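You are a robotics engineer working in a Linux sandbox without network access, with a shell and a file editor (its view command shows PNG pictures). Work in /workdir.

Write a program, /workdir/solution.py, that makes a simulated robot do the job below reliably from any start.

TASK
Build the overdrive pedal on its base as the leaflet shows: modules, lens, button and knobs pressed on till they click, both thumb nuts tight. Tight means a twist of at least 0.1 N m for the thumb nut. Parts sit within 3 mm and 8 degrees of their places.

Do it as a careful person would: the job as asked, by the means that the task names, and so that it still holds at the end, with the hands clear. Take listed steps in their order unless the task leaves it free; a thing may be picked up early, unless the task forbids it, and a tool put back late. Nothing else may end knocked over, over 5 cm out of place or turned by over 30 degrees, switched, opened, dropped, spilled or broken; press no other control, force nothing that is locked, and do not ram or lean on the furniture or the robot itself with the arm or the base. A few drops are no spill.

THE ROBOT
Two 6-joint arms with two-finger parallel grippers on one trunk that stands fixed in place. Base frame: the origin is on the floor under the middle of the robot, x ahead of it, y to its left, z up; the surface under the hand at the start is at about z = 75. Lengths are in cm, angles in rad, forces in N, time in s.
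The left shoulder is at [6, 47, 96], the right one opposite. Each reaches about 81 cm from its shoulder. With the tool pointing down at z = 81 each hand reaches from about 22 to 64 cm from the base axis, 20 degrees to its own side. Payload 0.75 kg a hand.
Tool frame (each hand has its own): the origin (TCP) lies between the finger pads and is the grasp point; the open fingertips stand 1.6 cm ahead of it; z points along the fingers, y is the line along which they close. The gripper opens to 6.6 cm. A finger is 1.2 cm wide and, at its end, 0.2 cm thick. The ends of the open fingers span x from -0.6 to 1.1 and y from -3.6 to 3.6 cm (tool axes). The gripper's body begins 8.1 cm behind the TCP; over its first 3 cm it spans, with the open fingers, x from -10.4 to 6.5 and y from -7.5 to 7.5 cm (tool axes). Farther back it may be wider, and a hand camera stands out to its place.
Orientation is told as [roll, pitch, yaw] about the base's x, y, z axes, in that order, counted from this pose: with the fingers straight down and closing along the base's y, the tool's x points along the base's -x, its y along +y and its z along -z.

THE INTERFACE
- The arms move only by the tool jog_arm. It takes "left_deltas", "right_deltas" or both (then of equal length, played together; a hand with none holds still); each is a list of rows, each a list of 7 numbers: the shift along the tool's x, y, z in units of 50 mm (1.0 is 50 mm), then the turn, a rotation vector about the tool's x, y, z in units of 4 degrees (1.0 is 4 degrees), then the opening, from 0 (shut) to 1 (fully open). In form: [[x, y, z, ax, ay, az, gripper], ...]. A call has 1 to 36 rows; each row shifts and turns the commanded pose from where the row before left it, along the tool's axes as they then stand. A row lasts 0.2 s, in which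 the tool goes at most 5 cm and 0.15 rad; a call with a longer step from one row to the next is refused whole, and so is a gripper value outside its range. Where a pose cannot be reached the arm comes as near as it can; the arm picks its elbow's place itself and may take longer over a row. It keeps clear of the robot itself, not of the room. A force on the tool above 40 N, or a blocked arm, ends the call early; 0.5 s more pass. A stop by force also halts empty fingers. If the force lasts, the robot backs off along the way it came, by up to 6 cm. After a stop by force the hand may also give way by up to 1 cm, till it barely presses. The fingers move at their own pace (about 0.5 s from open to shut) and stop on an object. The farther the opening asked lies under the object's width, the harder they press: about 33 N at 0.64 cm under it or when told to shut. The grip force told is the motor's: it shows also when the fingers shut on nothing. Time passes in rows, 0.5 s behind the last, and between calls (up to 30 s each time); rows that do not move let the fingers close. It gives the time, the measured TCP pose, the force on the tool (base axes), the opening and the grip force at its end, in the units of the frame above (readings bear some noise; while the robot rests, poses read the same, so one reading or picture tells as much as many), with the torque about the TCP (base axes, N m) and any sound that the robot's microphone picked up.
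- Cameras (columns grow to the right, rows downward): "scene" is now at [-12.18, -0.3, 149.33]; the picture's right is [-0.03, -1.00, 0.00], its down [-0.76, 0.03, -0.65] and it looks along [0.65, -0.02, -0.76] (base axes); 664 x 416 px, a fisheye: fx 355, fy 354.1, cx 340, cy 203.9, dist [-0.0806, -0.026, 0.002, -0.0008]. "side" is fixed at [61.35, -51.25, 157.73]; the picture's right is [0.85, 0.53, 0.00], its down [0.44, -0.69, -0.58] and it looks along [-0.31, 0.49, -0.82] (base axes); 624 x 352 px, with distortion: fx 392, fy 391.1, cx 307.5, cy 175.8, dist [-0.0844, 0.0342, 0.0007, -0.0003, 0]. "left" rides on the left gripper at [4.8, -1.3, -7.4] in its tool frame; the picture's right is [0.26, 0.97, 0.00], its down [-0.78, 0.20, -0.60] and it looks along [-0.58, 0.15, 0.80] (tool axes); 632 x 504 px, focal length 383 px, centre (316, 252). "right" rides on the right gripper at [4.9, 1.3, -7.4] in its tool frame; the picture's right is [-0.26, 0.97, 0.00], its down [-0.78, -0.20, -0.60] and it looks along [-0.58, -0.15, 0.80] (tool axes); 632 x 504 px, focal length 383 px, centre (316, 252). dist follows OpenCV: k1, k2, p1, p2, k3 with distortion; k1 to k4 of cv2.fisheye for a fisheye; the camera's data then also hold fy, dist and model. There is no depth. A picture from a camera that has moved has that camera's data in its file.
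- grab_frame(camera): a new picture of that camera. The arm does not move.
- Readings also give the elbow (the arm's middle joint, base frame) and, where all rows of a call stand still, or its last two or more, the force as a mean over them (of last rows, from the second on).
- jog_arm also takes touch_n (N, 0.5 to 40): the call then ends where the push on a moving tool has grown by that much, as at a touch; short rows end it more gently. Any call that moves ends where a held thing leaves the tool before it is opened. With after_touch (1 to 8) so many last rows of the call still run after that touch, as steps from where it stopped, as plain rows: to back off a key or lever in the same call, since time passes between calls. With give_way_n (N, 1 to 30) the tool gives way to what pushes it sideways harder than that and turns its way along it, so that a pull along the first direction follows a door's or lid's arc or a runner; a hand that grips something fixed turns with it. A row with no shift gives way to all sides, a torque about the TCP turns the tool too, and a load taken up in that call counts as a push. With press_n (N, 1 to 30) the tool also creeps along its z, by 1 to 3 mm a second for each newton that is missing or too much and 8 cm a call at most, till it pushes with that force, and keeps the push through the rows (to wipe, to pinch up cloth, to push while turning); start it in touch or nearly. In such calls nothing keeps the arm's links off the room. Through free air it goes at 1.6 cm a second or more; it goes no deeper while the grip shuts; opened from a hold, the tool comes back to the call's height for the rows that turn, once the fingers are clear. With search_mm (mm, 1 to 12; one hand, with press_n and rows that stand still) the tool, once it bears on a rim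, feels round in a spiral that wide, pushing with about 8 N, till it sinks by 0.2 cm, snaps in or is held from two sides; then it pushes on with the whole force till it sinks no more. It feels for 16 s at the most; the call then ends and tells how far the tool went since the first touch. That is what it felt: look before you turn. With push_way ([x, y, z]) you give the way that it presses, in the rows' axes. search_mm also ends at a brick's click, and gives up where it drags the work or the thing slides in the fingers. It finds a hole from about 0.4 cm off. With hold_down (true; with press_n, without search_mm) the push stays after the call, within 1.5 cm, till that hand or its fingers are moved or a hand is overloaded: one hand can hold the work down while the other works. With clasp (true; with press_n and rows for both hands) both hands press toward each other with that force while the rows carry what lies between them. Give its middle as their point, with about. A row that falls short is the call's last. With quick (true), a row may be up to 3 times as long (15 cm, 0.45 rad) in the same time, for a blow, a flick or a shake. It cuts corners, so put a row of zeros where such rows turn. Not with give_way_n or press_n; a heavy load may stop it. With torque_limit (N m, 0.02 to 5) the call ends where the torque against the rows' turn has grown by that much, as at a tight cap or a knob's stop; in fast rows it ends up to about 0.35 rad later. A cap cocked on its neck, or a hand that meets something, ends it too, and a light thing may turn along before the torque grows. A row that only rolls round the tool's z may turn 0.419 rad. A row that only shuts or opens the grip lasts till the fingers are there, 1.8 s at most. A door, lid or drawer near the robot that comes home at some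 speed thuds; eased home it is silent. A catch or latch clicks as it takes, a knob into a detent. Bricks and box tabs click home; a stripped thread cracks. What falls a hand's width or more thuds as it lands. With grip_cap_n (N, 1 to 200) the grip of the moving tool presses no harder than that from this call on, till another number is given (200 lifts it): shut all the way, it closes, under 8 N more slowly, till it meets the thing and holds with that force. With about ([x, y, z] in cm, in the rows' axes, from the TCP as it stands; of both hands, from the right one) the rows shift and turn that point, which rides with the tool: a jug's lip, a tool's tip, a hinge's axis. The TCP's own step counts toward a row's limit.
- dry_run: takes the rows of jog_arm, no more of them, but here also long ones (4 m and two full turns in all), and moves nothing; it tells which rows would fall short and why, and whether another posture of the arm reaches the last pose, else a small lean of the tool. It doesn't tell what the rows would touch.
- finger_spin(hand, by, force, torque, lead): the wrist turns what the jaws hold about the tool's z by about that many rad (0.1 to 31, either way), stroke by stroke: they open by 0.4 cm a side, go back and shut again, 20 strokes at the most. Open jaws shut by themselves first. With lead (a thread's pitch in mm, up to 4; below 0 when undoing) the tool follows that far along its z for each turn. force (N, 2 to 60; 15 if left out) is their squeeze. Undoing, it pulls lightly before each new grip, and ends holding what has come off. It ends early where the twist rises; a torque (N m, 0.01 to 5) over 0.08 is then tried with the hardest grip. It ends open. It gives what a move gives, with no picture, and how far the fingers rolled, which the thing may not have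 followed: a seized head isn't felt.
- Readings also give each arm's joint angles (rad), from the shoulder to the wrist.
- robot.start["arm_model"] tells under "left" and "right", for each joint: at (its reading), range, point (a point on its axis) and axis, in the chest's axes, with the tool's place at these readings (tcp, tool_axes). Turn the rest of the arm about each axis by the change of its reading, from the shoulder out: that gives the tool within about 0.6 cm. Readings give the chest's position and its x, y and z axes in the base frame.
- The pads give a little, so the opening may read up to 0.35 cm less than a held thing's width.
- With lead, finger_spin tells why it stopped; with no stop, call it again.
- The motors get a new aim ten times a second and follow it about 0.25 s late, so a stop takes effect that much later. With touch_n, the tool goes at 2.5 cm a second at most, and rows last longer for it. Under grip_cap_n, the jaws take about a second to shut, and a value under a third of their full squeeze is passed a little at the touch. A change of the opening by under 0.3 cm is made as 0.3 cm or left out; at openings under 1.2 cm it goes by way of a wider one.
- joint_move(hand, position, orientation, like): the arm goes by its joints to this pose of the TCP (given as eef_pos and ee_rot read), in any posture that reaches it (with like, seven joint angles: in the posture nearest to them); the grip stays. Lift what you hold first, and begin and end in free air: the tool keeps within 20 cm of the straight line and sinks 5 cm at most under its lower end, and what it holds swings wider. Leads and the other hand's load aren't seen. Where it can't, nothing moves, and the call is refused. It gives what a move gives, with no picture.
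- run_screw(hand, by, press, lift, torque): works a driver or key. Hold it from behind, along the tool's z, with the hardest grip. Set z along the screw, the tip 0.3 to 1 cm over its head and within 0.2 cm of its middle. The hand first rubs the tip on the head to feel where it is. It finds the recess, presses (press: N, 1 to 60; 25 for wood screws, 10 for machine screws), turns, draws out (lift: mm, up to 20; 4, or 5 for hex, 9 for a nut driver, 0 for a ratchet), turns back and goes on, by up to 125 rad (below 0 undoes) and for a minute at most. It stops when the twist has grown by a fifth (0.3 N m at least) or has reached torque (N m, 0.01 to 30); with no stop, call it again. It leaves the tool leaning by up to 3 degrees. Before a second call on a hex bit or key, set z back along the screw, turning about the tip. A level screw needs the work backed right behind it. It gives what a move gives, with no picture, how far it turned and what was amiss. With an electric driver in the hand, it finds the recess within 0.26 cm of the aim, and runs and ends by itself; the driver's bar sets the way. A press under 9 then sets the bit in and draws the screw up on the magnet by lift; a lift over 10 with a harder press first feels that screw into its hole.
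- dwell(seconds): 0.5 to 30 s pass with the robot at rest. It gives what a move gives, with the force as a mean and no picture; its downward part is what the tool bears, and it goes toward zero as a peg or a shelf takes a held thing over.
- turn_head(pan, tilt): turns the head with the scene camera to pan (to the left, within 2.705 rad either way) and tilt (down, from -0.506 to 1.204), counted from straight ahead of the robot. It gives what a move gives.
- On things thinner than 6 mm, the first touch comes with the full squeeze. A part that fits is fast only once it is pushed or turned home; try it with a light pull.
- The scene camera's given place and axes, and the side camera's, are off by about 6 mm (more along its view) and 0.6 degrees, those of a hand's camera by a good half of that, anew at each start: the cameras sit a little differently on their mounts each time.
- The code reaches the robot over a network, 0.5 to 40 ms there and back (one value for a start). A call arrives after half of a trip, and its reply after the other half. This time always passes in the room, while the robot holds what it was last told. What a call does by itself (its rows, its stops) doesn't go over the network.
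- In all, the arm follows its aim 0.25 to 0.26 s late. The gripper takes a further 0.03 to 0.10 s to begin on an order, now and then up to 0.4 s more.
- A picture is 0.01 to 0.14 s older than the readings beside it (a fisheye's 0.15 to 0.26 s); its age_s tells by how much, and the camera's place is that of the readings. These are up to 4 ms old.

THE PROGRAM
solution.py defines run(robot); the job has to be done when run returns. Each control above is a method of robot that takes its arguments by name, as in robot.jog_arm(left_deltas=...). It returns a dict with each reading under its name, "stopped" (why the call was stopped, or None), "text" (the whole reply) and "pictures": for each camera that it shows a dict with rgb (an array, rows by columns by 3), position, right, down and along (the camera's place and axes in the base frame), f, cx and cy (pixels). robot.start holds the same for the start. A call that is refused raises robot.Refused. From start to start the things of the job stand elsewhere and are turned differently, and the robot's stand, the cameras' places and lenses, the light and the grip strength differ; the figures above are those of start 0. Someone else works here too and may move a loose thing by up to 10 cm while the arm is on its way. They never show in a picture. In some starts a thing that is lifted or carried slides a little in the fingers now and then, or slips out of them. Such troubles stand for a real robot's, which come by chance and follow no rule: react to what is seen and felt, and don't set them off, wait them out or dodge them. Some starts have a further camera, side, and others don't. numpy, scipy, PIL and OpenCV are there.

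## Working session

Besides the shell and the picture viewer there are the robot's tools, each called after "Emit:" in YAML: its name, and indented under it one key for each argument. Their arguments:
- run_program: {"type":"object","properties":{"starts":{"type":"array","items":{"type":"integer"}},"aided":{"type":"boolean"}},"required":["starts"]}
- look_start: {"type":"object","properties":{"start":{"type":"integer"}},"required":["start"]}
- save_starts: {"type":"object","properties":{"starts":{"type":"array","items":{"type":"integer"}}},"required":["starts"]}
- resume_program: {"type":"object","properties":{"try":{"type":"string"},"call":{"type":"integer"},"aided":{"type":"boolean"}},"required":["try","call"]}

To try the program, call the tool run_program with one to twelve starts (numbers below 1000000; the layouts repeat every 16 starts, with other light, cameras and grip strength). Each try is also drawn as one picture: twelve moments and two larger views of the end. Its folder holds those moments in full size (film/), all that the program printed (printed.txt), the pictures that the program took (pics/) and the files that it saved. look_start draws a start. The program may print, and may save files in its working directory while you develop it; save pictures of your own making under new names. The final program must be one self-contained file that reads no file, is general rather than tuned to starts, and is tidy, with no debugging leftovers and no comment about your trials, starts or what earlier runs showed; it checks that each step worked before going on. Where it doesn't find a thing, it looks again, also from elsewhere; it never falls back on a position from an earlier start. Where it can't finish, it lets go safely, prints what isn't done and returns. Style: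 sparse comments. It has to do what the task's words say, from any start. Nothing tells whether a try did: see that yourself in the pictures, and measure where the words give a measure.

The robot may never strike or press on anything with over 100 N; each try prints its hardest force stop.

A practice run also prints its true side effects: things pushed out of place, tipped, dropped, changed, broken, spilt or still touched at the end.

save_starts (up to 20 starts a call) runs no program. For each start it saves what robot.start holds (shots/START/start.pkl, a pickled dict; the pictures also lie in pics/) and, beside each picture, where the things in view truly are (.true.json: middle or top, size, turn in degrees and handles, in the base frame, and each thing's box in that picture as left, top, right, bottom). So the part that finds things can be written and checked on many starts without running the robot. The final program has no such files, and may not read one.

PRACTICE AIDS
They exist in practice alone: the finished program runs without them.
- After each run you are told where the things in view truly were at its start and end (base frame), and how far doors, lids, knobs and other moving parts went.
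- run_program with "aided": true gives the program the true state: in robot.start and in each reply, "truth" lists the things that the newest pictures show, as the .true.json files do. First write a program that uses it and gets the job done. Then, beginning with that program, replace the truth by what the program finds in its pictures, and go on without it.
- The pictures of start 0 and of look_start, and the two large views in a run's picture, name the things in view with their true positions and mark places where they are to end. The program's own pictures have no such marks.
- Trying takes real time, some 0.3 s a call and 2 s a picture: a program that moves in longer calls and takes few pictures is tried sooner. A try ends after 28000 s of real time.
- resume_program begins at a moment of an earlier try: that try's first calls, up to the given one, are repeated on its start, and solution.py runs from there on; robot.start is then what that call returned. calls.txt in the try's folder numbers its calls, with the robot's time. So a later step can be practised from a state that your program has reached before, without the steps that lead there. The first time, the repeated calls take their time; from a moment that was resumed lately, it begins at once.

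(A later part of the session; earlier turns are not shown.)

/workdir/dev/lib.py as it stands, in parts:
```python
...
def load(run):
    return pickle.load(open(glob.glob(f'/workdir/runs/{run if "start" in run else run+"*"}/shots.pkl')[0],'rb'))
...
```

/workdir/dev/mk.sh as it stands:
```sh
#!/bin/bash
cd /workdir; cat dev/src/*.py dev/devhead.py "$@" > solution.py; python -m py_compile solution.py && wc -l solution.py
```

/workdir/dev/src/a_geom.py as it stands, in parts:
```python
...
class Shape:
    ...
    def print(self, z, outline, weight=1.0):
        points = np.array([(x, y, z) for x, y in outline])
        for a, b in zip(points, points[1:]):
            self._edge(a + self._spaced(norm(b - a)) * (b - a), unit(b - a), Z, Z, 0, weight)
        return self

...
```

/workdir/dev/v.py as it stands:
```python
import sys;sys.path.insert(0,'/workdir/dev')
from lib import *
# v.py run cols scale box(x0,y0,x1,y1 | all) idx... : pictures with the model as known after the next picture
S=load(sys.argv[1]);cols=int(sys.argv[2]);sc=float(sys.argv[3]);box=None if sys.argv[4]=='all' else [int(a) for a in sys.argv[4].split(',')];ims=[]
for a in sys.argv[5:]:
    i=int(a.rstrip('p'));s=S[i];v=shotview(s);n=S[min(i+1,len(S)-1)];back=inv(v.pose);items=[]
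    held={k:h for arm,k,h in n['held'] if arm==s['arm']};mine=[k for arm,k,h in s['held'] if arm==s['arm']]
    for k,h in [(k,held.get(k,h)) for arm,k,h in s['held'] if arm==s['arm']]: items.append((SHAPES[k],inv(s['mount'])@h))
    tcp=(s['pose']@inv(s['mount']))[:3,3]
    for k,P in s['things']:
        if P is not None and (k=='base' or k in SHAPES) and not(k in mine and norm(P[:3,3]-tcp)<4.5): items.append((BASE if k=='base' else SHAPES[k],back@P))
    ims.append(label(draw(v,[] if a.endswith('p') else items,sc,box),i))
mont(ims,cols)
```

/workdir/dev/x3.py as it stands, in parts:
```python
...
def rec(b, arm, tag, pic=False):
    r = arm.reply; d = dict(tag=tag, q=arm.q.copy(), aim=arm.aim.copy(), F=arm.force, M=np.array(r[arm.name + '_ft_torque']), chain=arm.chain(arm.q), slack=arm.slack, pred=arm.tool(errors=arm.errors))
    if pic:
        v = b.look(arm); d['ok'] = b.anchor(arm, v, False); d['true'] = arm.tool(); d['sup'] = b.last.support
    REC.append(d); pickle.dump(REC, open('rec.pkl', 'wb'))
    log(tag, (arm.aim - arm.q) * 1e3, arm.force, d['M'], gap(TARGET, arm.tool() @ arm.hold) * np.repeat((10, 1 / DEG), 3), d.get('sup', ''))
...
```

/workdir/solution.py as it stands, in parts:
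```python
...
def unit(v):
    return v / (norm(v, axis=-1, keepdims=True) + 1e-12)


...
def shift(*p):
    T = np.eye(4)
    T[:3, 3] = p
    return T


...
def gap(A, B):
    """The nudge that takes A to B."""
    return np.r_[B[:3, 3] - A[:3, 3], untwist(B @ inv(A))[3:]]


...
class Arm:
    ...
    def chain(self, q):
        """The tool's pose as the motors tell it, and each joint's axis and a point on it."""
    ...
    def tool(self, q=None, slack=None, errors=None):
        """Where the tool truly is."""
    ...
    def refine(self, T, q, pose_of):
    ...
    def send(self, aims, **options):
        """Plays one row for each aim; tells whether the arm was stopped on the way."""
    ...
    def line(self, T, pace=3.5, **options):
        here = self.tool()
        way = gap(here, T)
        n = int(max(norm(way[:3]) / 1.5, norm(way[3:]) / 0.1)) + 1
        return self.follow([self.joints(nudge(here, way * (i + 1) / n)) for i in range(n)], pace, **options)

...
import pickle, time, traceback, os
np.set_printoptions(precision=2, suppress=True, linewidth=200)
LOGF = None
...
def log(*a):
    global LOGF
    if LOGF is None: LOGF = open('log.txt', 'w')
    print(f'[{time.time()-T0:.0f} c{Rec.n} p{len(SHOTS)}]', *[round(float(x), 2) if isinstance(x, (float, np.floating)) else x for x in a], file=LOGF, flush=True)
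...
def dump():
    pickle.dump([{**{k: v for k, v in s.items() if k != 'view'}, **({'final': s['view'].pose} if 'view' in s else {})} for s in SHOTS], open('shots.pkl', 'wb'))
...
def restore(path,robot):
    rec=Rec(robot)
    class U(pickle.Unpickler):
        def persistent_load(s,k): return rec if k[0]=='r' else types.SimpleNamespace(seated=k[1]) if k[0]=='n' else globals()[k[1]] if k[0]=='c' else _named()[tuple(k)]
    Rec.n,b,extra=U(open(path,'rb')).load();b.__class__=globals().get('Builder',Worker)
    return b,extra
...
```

```bash
cd /workdir; W=260 dev/L | grep -v "gauge"
```

```text
/workdir/runs/017_start0
[22 c123 p1] anchor True [0.83] [164.] [ 0.37 0.33 -0.02 0.1 -0.03 -0.23]
[23 c123 p1] off [ 1.16 3.89 62.58 0.19 -0.03 0.15]
[27 c128 p2] anchor True [0.84] [167.] [-0.19 -0.87 -0.11 -0.01 -0.01 -0.03]
[27 c128 p2] off [ 0.22 -0.59 60.62 0.17 -0.09 -0.1 ]
[31 c133 p3] anchor True [0.84] [163.] [-1.05 -0.74 1.14 0.02 0.06 -0.05]
[31 c133 p3] off [ 0.45 -0.61 57.91 -0.03 0.08 0.19]
[32 c134 p4] above [ -3.04 4.03 -8.12 -10.71 0.34 8.87] [-1.6 1.8 0.3] [-0.03 0.01 -0.03] [ 1.44 0.44 57.13 -0.01 0.11 0.29] [(0.837291802403943)]
[34 c136 p5] h0.1 [ 8.77 2.43 8.64 -5.95 -4.22 -1.42] [-1.1 0.7 4.4] [-0.02 0. 0.02] [ 0.83 1.43 53.41 0.33 -0.02 -0.04] [(0.8327022012900811)]
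[37 c138 p6] h-0.1 [ 7.02 -0.15 10.83 1.6 -5.96 -2.8 ] [1.5 0.5 1.6] [ 0.05 -0.04 -0.01] [ 0.83 0.98 53.24 0.13 -0.04 -0. ] [(0.8370710957175057)]
[41 c140 p7] h-0.3 [ 7.83 4.92 4.19 4.15 -1.53 4.07] [ 1. -0.3 1.3] [0.02 0. 0.01] [-1.2 -0.16 49.7 -0.12 0.13 0.13] [(0.828973417270707)]
[46 c142 p8] h-0.6 [ -1.27 4.91 -12.73 -6.52 -1.5 -1. ] [-2.3 3.2 0.9] [0.01 0.01 0.06] [ 0.2 -0.47 47.9 -0.25 0.04 -0.27] [(0.8048756895672746)]
[51 c144 p9] h-1.0 [ 5.86 6.89 1.54 -4.13 1.79 6.05] [ 0.6 -0.2 2. ] [0.02 0.02 0.01] [-0.78 0.06 43.59 0. -0.08 -0. ] [(0.7977158374299108)]
[56 c146 p10] h-1.6 [-5.33 5.95 -4.02 -3.22 -6.62 1.51] [-3.3 2.9 3.7] [ 0. -0.01 0.04] [-0.52 -0.49 38.63 -0.16 0.37 -0.11] [(0.7935033678354814)]
[59 c147 p10] j0 0.5 [ 9.93 -4.55 -1.22 1. -0.28 0.91] [ 1.3 -0.4 0.5] [ 0.01 -0.04 0. ] [-0.39 -0.39 38.68 -0.12 0.34 -0.2 ] 
[62 c149 p11] j0 1 [18.63 -4.72 -0.86 3.13 -2.49 0.51] [ 1.1 2.6 -0.4] [-0.03 -0.03 0.02] [-0.89 -0.49 38.68 -0.04 0.37 -0.22] [(0.7820050927289692)]
[65 c150 p11] j0 0 [ 1.14 -4.21 -1.88 -1.66 -0.98 3.7 ] [ 0.6 -0.4 1.8] [-0.02 -0.02 -0.03] [-0.65 -0.26 38.65 -0.26 0.49 -0.13] 
[67 c151 p11] j0 -0.5 [-6.37 -4.51 -1.13 -1.66 -3.93 3.57] [0.2 0.6 0.4] [ 0.01 0. -0.01] [-0.13 0.9 38.71 -0.16 0.6 0.02] 
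[70 c153 p12] j0 -1 [-13.28 -4.68 -0.74 -6.49 -4.54 3.48] [-0.5 -0.2 -0.9] [-0.02 -0.03 0. ] [ 0.06 1.08 38.75 -0.39 0.82 0.19] [(0.8168778291595812)]
[73 c154 p12] j0 0 [ 5.43 -4.52 -1.25 -6.48 0.78 3.9 ] [ 0.1 -0.5 -0.4] [ 0.01 -0.04 -0.04] [ 0.36 -0.02 38.67 -0.58 0.61 0.1 ] 
[74 c155 p12] j2 0.5 [ 5.02 -4.79 3.82 -3.31 4.95 3.04] [ 2.3 -2.1 1.4] [-0.01 0.02 0.03] [-0.05 0.87 37.24 -0.42 0.55 0.04] 
[78 c157 p13] j2 1 [ 5.22 -4.17 8.53 -4.56 9.61 4.01] [ 4.2 -3.1 1.4] [ 0.02 -0.05 -0.01] [-0.96 1.38 36.51 -0.4 0.61 0.23] [(0.7701002705954735)]
[81 c158 p13] j2 0 [ 3.72 -4.48 -5.91 -4.46 0.88 2.7 ] [ 0.2 1.3 -0.4] [ 0.02 -0.03 -0.06] [-1.38 0.78 37.84 -0.27 0.76 0.21] 
[84 c159 p13] j2 -0.5 [ 3.7 -4.62 -3.92 -4.2 -8.41 1.26] [-1.4 2.5 -0.8] [ 0.01 -0.01 -0.04] [ 0.32 -0.68 40.9 -0.35 0.65 0.28] 
[87 c161 p14] j2 -1 [ 4.96 -4.33 -10. -0.94 -10.2 1.64] [-4.2 4.4 -0.7] [0.04 0.04 0.04] [ 0.97 -0.52 42.2 -0.29 0.47 0.12] [(0.728444445623397)]
[90 c162 p14] j2 0 [ 3.73 -4.77 4.07 -2.11 -4.33 1.87] [0.6 0. 0.6] [ 0.03 0.02 -0.04] [-0.25 -0.52 40.43 -0.32 0.53 0.07] 
[93 c163 p14] j3 0.5 [ 5.58 -4.65 3.69 9.41 -4.89 1.12] [0.4 1.9 0.5] [ 0.08 -0.03 -0.07] [-0.88 -0.89 40.42 -0.6 0.85 0.45] 
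[96 c165 p15] j3 1 [12.27 -4.87 0.83 10.75 -2.38 0.75] [1.2 2.2 1.5] [0.12 0. 0. ] [-0.26 -0.33 38.85 -1.36 1.43 1.26] [(0.7671391353944992)]
[100 c166 p15] j3 0 [ 4.83 -4.66 -0.62 -7.44 1.41 0.25] [ 0.4 -0.7 1.1] [0.04 0.03 0.06] [ 0.22 -0.15 38.48 -0.64 0.58 0.27] 
[102 c167 p15] j3 -0.5 [ -0.56 -4.31 -1.36 -11.48 2.51 0.08] [-1.2 -0.1 1.2] [-0.02 0.02 0.04] [ 0.47 0.11 38.44 -0.07 0.01 -0.46] 
[106 c169 p16] j3 -1 [ -5.46 -4.51 -1.09 -13.43 -1.86 1.72] [-3.2 -0.5 0.4] [-0.03 0.05 0.01] [-0.05 1.02 38.94 0.71 -0.41 -1.04] [(0.7909092555046847)]
[110 c170 p16] j3 0 [ 1.82 -4.83 0.06 -1.12 2.23 1.94] [0.1 1.6 2.1] [ 0.06 -0.03 0.02] [-0.27 -0.99 39.03 -0.51 0.32 0.12] 
[113 c171 p16] j4 0.5 [ 1.53 -5.14 2.31 -0.58 1.29 1.43] [-1.5 0.5 -0.4] [-0.03 -0.07 -0.01] [-2.22 0.71 39.57 0.05 0.9 0.11] 
[116 c173 p17] j4 1 [ 1.51 -5.29 4.81 -4.33 7.5 1.71] [ 2.3 -0.7 1.4] [-0.09 -0.13 0. ] [-2.68 0.96 40.08 0.14 1.17 0.07] [(0.8050442106242864)]
[119 c174 p17] j4 0 [ 1.39 -4.81 -0.37 -1.04 -0.83 1.11] [-0.1 0.7 2.1] [ 0.04 -0.03 0.02] [-0.24 -0.48 38.81 -0.39 0.34 0.02] 
[122 c175 p17] j4 -0.5 [ 1.88 -4.56 -0.89 -2.18 -13.08 2.25] [-1.5 2.4 1.5] [ 0.06 0.02 -0.02] [ 0.1 -0.75 38.78 -0.53 0.27 0.02] 
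[125 c177 p18] j4 -1 [ 3.25 -4.7 -0.83 -3.17 -26.47 2.68] [-4.5 6.4 5.8] [0.23 0.17 0.03] [ 0.53 -0.57 38.59 -0.53 0.17 0.09] [(0.7511309730904366)]
[128 c178 p18] j4 0 [ 3.27 -4.48 -1.23 -3.17 3.72 2.7 ] [-0.3 0.3 2.7] [ 0.02 -0.02 -0.03] [ 0.48 -0.52 38.59 -0.53 0.17 0.09] 
[131 c179 p18] j5 0.5 [ 3.24 -4.79 -0.66 -3.08 2.95 5.57] [0.5 0.7 1.6] [0.07 0. 0. ] [ 0.44 -0.55 38.6 -0.5 0.19 1.07] 
[135 c181 p19] j5 1 [ 3.4 -4.49 -1.24 -3.56 3.71 9.99] [0. 0.1 2.6] [ 0. -0.01 -0.02] [ 0.39 -0.57 38.56 -0.51 0.16 1.95] [(0.7571980256078498)]
[137 c182 p19] j5 0 [ 3.46 -4.32 -1.76 -5.34 2.14 1.4 ] [-0.3 0.7 0.6] [-0.03 -0.06 -0.03] [-0.1 -0.39 38.52 -0.51 0.3 0.21] 
[139 c183 p19] j5 -0.5 [ 3.38 -4.17 -2.04 -5.42 0.79 -2.65] [0. 1. 0.] [ 0.03 -0.01 0.02] [-0.36 -0.15 38.53 -0.47 0.37 -0.71] 
[141 c185 p20] j5 -1 [ 3.18 -4.29 -1.58 -3.38 2.41 -5.3 ] [-1.6 -0.2 0.3] [0.03 0.04 0.03] [ 0.11 -0.32 38.63 -0.5 0.22 -1.79] [(0.79444180624264)]
[144 c186 p20] j5 0 [ 3.51 -4.43 -1.57 -4.38 2.78 9.52] [ 0.9 -0.4 0.2] [ 0.03 0.02 -0.03] [ 0.08 -0.45 38.57 -0.54 0.25 -0.3 ] 
[148 c187 p20] h3 [ 5.05 21.15 6.93 -5.26 -17.13 7.3 ] [-5. 4.1 15. ] [ 0.1 0.16 -0.03] [ 0.97 -0.56 38.48 -0.12 -0.4 0.08] 
[154 c188 p20] h2 [ -4.66 40.37 13.4 -0.34 -40.11 -5. ] [-9.9 9.3 26.9] [ 0.26 0.23 -0.02] [ 1.99 -0.98 36.53 -0.45 -0.45 0.23] 
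[160 c189 p20] h1 [ 6.22 7.85 9.47 -6.4 11.51 0.36] [ 3.9 -2. 2.1] [ 0.03 -0.01 -0.02] [ 3.99 -3.88 -1.27 -0.86 -0.91 -0.25] 
[167 c191 p21] h0.5 [ 1.72 -25.77 14.14 -1.16 20.81 7.12] [ 7. -6.1 -6.4] [-0.13 -0.24 -0.03] [ 3.06 -3.22 -0.54 -0.59 -0.58 -0.05] [(0.6640378430800106)]
[173 c193 p22] h0.2 [ -2.75 -30.88 19.68 -4.67 19.07 5.1 ] [ 7.2 -7.6 -6.9] [-0.14 -0.22 -0.02] [ 2.52 -3.14 0.1 -0.63 -0.08 0.14] [(0.567394245060453)]
[177 c195 p23] f5 [ 0.69 -4.08 9.22 -9.69 16.61 2.89] [ 5.4 -5.3 1.6] [ 0.02 0.02 -0.02] [ 2.53 -3.15 -1.08 -0.83 -0.37 0.1 ] [(0.5784031136699108)]
[181 c197 p24] f10 [-0.01 5.99 8.25 -9.48 25.71 0.75] [ 8.2 -7.6 -0.7] [-0.14 -0.22 -0.01] [ 2.48 -3.08 -2.55 -0.76 -0.7 -0.06] [(0.5418703592668119)]
[186 c199 p25] f15 [ -1.16 14.94 14.19 -10.89 23.96 2.73] [ 7.2 -6.4 1.9] [-0.08 -0.12 0. ] [ 2.47 -3.05 -2.69 -0.68 -0.8 -0.27] [(0.5512850627075775)]
[189 c201 p26] f20 [-1.97 23.85 19.83 -9.94 24.04 1.57] [ 7.6 -7.5 6.8] [-0.11 0. -0.03] [ 3.02 -3.18 -2.22 -0.2 -1.23 -0.22] [(0.6126830227836044)]
[193 c203 p27] f25 [-3.64 31.44 26.9 -8.5 24. 1.04] [ 9.2 -8.7 11.2] [-0.07 0.12 -0.13] [ 3.07 -3.18 -2.27 0.1 -1.43 -0.44] [(0.605548402295495)]
[197 c205 p28] f30 [-4.66 38.51 33.57 -8.81 22.89 1.84] [ 8.3 -8.1 15.5] [-0.15 0.04 -0.13] [ 3.12 -3.3 -2.26 0.43 -1.62 -0.52] [(0.5661800600731728)]
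[201 c207 p29] f20 [-4.74 21.11 23.73 -2.86 22.73 1.74] [ 9.4 -7.3 10.3] [-0.06 0.07 -0.09] [ 2.95 -3.38 -0.04 0.51 -1.62 -0.69] [(0.6466762434624245)]
[204 c209 p30] f10 [-3.77 3.23 11.84 0.39 22.67 0.89] [ 6.6 -5.8 0.7] [-0.05 -0.06 -0.04] [ 2.98 -3.33 -0.04 0.43 -1.49 -0.52] [(0.6590463344633343)]
[208 c211 p31] f0 [ -1.64 -15.24 2.58 -0.33 17.1 2.46] [ 6.3 -3.8 -2.9] [-0.02 -0.05 -0.02] [ 2.72 -3.26 1. 0.17 -1.07 -0.19] [(0.6305678898010156)]
```

```bash
cd /workdir; python dev/v.py 017_start0 3 0.8 all 9 16 19 20 24 30; cat > /tmp/t.py <<'EOF'
import sys;sys.path.insert(0,'/workdir/dev')
from lib import *
R=pickle.load(open('/workdir/runs/017_start0/rec.pkl','rb'))
E=[];T=[]
for r in R:
    P,ax,pv=r['chain'];J=np.hstack([np.cross(ax,P[:3,3]-pv)/100,ax])
    T.append(-J@np.r_[r['F'],r['M']]);E.append(r['aim']-r['q'])
E=np.array(E);T=np.array(T)
for j in range(6):
    p=np.polyfit(E[:,j],T[:,j],1);print(j,p,np.std(T[:,j]-np.polyval(p,E[:,j])),np.std(T[:,j]), 'zero at',-p[1]/p[0]*1e3)
EOF
python /tmp/t.py
```

```text
0 [44.495  0.062] 0.37234569961460007 0.43928770640660036 zero at -1.3914361677965121
1 [182.45    1.332] 1.122268837343021 2.613654978841339 zero at -7.298415700024641
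2 [219.86    0.264] 0.8901532708589085 2.1871827474388543 zero at -1.2027437335544502
3 [28.317  0.15 ] 0.13390936090829791 0.1879438740395594 zero at -5.307249893185611
4 [85.809  0.047] 0.3256768169435043 1.1512058029480543 zero at -0.5476457976021432
5 [2.946 0.005] 0.03854997943482496 0.03957703775633887 zero at -1.8643404746662577
```

View /tmp/a.png

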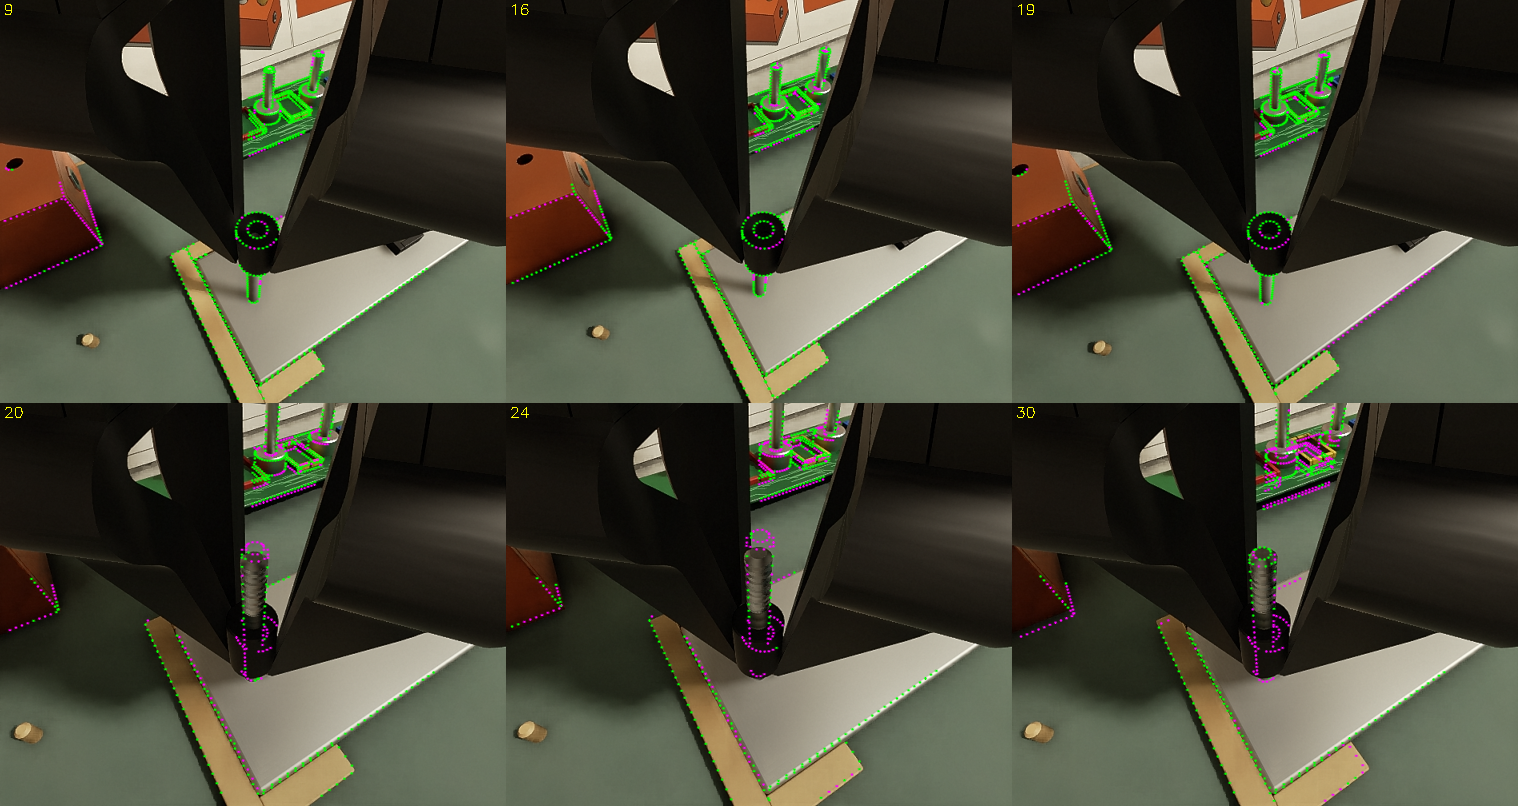

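```bash
cd /workdir; cat > /tmp/t.py <<'EOF'
import sys;sys.path.insert(0,'/workdir/dev')
from lib import *
S=load('017_start0')
for i,s in enumerate(S):
    print(i,s['call'],[(t['centre'],t['tilt'],t['yaw']) for t in s['truth'] if 'long' in t['name'] or 'board' in t['name']])
print(S[0]['truth'][0])
EOF
python /tmp/t.py
```

```text
0 123 [([42.9, 14.8, 83.5], 0, 100.0), ([40.4, 36.5, 76.8], 0, 125.0), ([52.0, 5.0, 78.8], 0, -90.0)]
1 128 [([42.7, 14.4, 83.3], 0, 100.0), ([40.4, 36.5, 76.8], 0, 125.0), ([52.0, 5.0, 78.8], 0, -90.0)]
2 133 [([42.9, 14.5, 82.9], 0, 100.0), ([40.4, 36.5, 76.8], 0, 125.0), ([52.0, 5.0, 78.8], 0, -90.0)]
3 134 [([42.9, 14.6, 82.9], 0, 100.0), ([40.4, 36.5, 76.8], 0, 125.0), ([52.0, 5.0, 78.8], 0, -90.0)]
4 136 [([42.8, 14.6, 82.5], 0, 100.0), ([40.4, 36.5, 76.8], 0, 125.0), ([52.0, 5.0, 78.8], 0, -90.0)]
5 138 [([42.7, 14.4, 82.5], 0, 100.0), ([40.4, 36.5, 76.8], 0, 125.0), ([52.0, 5.0, 78.8], 0, -90.0)]
6 140 [([42.6, 14.4, 82.2], 0, 100.0), ([40.4, 36.5, 76.8], 0, 125.0), ([52.0, 5.0, 78.8], 0, -90.0)]
7 142 [([42.7, 14.4, 82.0], 0, 100.0), ([40.4, 36.5, 76.8], 0, 125.0), ([52.0, 5.0, 78.8], 0, -90.0)]
8 144 [([42.6, 14.4, 81.6], 0, 100.0), ([40.4, 36.5, 76.8], 0, 125.0), ([52.0, 5.0, 78.8], 0, -90.0)]
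9 146 [([42.7, 14.4, 81.0], 0, 100.0), ([40.4, 36.5, 76.8], 0, 125.0), ([52.0, 5.0, 78.8], 0, -90.0)]
10 149 [([42.6, 14.4, 81.0], 0, 100.0), ([40.4, 36.5, 76.8], 0, 125.0), ([52.0, 5.0, 78.8], 0, -90.0)]
11 153 [([42.7, 14.5, 81.1], 1, 100.0), ([40.4, 36.5, 76.8], 0, 125.0), ([52.0, 5.0, 78.8], 0, -90.0)]
12 157 [([42.6, 14.6, 80.8], 0, 100.0), ([40.4, 36.5, 76.8], 0, 125.0), ([52.0, 5.0, 78.8], 0, -90.0)]
13 161 [([42.9, 14.4, 81.4], 0, 100.0), ([40.4, 36.5, 76.8], 0, 125.0), ([52.0, 5.0, 78.8], 0, -90.0)]
14 165 [([42.7, 14.4, 81.1], 2, 101.0), ([40.4, 36.5, 76.8], 0, 125.0), ([52.0, 5.0, 78.8], 0, -90.0)]
15 169 [([42.8, 14.5, 81.1], 1, 99.0), ([40.4, 36.5, 76.8], 0, 125.0), ([52.0, 5.0, 78.8], 0, -90.0)]
16 173 [([42.4, 14.5, 81.2], 1, 100.0), ([40.4, 36.5, 76.8], 0, 125.0), ([52.0, 5.0, 78.8], 0, -90.0)]
17 177 [([42.8, 14.4, 81.1], 0, 100.0), ([40.4, 36.5, 76.8], 0, 125.0), ([52.0, 5.0, 78.8], 0, -90.0)]
18 181 [([42.8, 14.4, 81.0], 0, 102.0), ([40.4, 36.5, 76.8], 0, 125.0), ([52.0, 5.0, 78.8], 0, -90.0)]
19 185 [([42.7, 14.4, 81.1], 0, 98.0), ([40.4, 36.5, 76.8], 0, 125.0), ([52.0, 5.0, 78.8], 0, -90.0)]
20 191 [([42.5, 14.6, 78.7], 2, 100.0), ([40.3, 36.6, 76.8], 0, 125.0), ([51.9, 5.1, 78.8], 0, -90.0)]
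21 193 [([42.3, 14.8, 78.8], 2, 100.0), ([40.1, 36.7, 76.8], 0, 125.0), ([51.8, 5.2, 78.8], 0, -90.0)]
22 195 [([42.3, 14.8, 78.7], 2, 100.0), ([40.1, 36.7, 76.8], 0, 125.0), ([51.8, 5.2, 78.8], 0, -90.0)]
23 197 [([42.3, 14.8, 78.5], 2, 100.0), ([40.1, 36.7, 76.8], 0, 125.0), ([51.8, 5.2, 78.8], 0, -90.0)]
24 199 [([42.3, 14.8, 78.5], 2, 100.0), ([40.1, 36.7, 76.8], 0, 125.0), ([51.7, 5.2, 78.8], 0, -90.0)]
25 201 [([42.3, 14.8, 78.5], 2, 99.0), ([40.1, 36.7, 76.8], 0, 125.0), ([51.7, 5.2, 78.8], 0, -90.0)]
26 203 [([42.3, 14.8, 78.5], 2, 99.0), ([40.1, 36.7, 76.8], 0, 125.0), ([51.7, 5.2, 78.8], 0, -90.0)]
27 205 [([42.3, 14.8, 78.5], 2, 99.0), ([40.1, 36.7, 76.8], 0, 125.0), ([51.7, 5.2, 78.8], 0, -90.0)]
28 207 [([42.3, 14.8, 78.5], 2, 99.0), ([40.0, 36.7, 76.8], 0, 125.0), ([51.7, 5.2, 78.8], 0, -90.0)]
29 209 [([42.3, 14.8, 78.5], 2, 99.0), ([40.0, 36.7, 76.8], 0, 125.0), ([51.7, 5.2, 78.8], 0, -90.0)]
30 211 [([42.3, 14.8, 78.5], 2, 99.0), ([40.0, 36.7, 76.8], 0, 125.0), ([51.7, 5.2, 78.8], 0, -90.0)]
{'name': 'block battery', 'centre': [35.0, -25.1, 76.7], 'size': [4.8, 2.6, 1.7], 'yaw': -85.0, 'tilt': 0, 'foot_top_z': [75.9, 77.6]}
```

```bash
cd /workdir; cat dev/x2.py | head -40; cat > /tmp/t.py <<'EOF'
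import sys;sys.path.insert(0,'/workdir/dev')
from lib import *
R=pickle.load(open('/workdir/runs/015_start0/rec.pkl','rb'))
print(len(R),type(R[0]),R[0].keys() if isinstance(R[0],dict) else [type(x) for x in R[0]])
EOF
python /tmp/t.py
```

```text
@guarded
def run(robot):
    b, _ = restore('/workdir/runs/013_start0/ck_survey.pkl', robot)
    arm = b.arms[0]; rec = []
    b.travel(arm, b.viewpoint(arm, b.base.pose[:3, 3] + Y * 5, 15, hand_pose(-60 * DEG, 5 * DEG), 22 * DEG), 6.6)
    def shot(tag):
        v = b.look(arm); ok = b.anchor(arm, v, False); arm.trim = np.eye(4)
        rec.append(dict(tag=tag, q=arm.q, aim=arm.aim, slack=arm.slack, true=v.pose @ inv(arm.mount), ok=ok, force=arm.force, torque=arm.reply['left_ft_torque'], raw=arm.reply['left_joint angles']))
    shot('start'); q0 = arm.q.copy()
    for j in (0, 1, 2):
        for k in (1, 2, 3, 4, 5, 4, 3, 2, 1, 0, -1, -2, -1, 0):
            q = arm.q.copy(); q[j] = q0[j] + k * 0.0015
            arm.follow([q]); shot(j)
    T0 = arm.tool(); rng = np.random.default_rng(0)
    for i in range(30):
        arm.line(shift(*rng.normal(0, .12, 2), 0.9 - 0.3 * (i % 6)) @ T0, 0.3); shot('c')
    pickle.dump((rec, arm.errors), open('rec.pkl', 'wb'))
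2 <class 'list'> [<class 'dict'>, <class 'dict'>, <class 'dict'>, <class 'dict'>, <class 'dict'>, <class 'dict'>, <class 'dict'>, <class 'dict'>, <class 'dict'>, <class 'dict'>, <class 'dict'>, <class 'dict'>, <class 'dict'>, <class 'dict'>, <class 'dict'>, <class 'dict'>, <class 'dict'>, <class 'dict'>, <class 'dict'>, <class 'dict'>, <class 'dict'>, <class 'dict'>, <class 'dict'>, <class 'dict'>, <class 'dict'>, <class 'dict'>, <class 'dict'>, <class 'dict'>, <class 'dict'>, <class 'dict'>, <class 'dict'>, <class 'dict'>, <class 'dict'>, <class 'dict'>, <class 'dict'>, <class 'dict'>, <class 'dict'>, <class 'dict'>, <class 'dict'>, <class 'dict'>, <class 'dict'>, <class 'dict'>, <class 'dict'>, <class 'dict'>, <class 'dict'>, <class 'dict'>, <class 'dict'>, <class 'dict'>, <class 'dict'>, <class 'dict'>, <class 'dict'>, <class 'dict'>, <class 'dict'>, <class 'dict'>, <class 'dict'>, <class 'dict'>, <class 'dict'>, <class 'dict'>, <class 'dict'>, <class 'dict'>, <class 'dict'>, <class 'dict'>, <class 'dict'>, <class 'dict'>, <class 'dict'>, <class 'dict'>, <class 'dict'>, <class 'dict'>, <class 'dict'>, <class 'dict'>, <class 'dict'>, <class 'dict'>, <class 'dict'>]
```

```bash
cd /workdir; cat > dev/x3.py <<'EOF'
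REC = []
def rec(arm, tag):
    r = arm.reply
    REC.append(dict(tag=tag, q=arm.q.copy(), aim=arm.aim.copy(), F=arm.force, M=np.array(r[arm.name + '_ft_torque']), chain=arm.chain(arm.q), raw=np.array(r[arm.name + '_joint angles'])[arm.JOINTS], pos=r[arm.name+'_eef_pos'], rot=r[arm.name+'_ee_rot'], cmd=arm.chain(arm.aim)[0]))
@guarded
def run(robot):
    b, e = restore('/workdir/runs/016_start0/ck_held.pkl', robot)
    arm = b.arms[0]
    arm.line(shift(0, 0, 4) @ arm.tool()); rec(arm, 'start')
    for name, d in (('z', -Z), ('t', unit(np.array([33., 36, 0]))), ('r', unit(np.array([36., -33, 0])))):
        def go(v, n=1):
            P = arm.chain(arm.aim)[0]
            arm.send([arm.refine(shift(*v * (i + 1) / n) @ P, arm.aim, lambda q: arm.chain(q)[0]) for i in range(n)])
        go(d * 1.5, 5); rec(arm, name + 'pre')
        for i in range(5): go(0 * d); rec(arm, name + '0')
        for i in range(20): go(d * 0.03); rec(arm, name)
        for i in range(8): go(d * 0.15); rec(arm, name + '+')
    pickle.dump(REC, open('rec.pkl', 'wb'))
    for a, c in zip(REC, REC[1:]):
        log(c['tag'], gap(c['cmd'], c['chain'][0]) * np.repeat((10, 1e3), 3), (c['aim'] - c['q']) * 1e3, (c['q'] - a['q']) * 1e3, c['F'])
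EOF
dev/mk.sh dev/x3.py; sed -i 's/precision=2/precision=1/' solution.py
```

```text
1688 solution.py
```

Emit:
resume_program:
  try: "016_start0"
  call: 122
  aided: true

```text
start 0: the program ran to its end; ended at 241 s after 103 calls; force stops 0; side effects: pedal low0 is still touched; picture: runs/018_start0/film.png
truly, at the start (base frame, cm): block battery middle [35.0, -25.1, 76.7], turned -85.0 degrees; long spacer middle [34.1, 17.0, 76.8], turned 104.0 degrees; long spacer middle [40.4, 36.5, 76.8], turned 125.0 degrees; pedal circuit board middle [52.0, 5.0, 78.8], turned -90.0 degrees; short spacer middle [37.0, 15.4, 76.7], turned -59.0 degrees; short spacer middle [46.1, 34.3, 76.7], turned -54.0 degrees; pedal cover middle [51.8, 30.5, 78.2], turned -90.0 degrees; tone module middle [53.4, -18.2, 76.5], turned 93.0 degrees; tone module middle [53.8, -21.0, 76.6], turned -96.0 degrees; tone module middle [44.3, -25.2, 76.5], turned 1.0 degrees; thumb nut middle [44.2, -15.0, 76.5], turned -47.0 degrees; thumb nut middle [53.7, -14.7, 76.5], turned 18.0 degrees; lamp lens middle [42.5, -19.2, 76.4], turned -23.0 degrees; foot button middle [44.3, -31.6, 76.5], turned 173.0 degrees; pedal knob middle [49.5, -10.4, 76.8], turned 159.0 degrees; pedal knob middle [48.5, -15.8, 76.8], turned 88.0 degrees
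truly, at the end (base frame, cm): block battery middle [35.0, -25.1, 76.7], turned -85.0 degrees; long spacer middle [47.8, 15.0, 85.5], turned 100.0 degrees; long spacer middle [40.4, 36.5, 76.8], turned 125.0 degrees; pedal circuit board middle [52.0, 5.0, 78.8], turned -90.0 degrees; short spacer middle [37.0, 15.4, 76.7], turned -59.0 degrees; short spacer middle [46.1, 34.3, 76.7], turned -54.0 degrees; pedal cover middle [51.8, 30.5, 78.2], turned -90.0 degrees; tone module middle [53.4, -18.2, 76.5], turned 93.0 degrees; tone module middle [53.8, -21.0, 76.6], turned -96.0 degrees; tone module middle [44.3, -25.2, 76.5], turned 1.0 degrees; thumb nut middle [44.2, -15.0, 76.5], turned -47.0 degrees; thumb nut middle [53.7, -14.7, 76.5], turned 18.0 degrees; lamp lens middle [42.5, -19.2, 76.4], turned -23.0 degrees; foot button middle [44.3, -31.6, 76.5], turned 173.0 degrees; pedal knob middle [49.5, -10.4, 76.8], turned 159.0 degrees; pedal knob middle [48.5, -15.8, 76.8], turned 88.0 degrees
82 s
```

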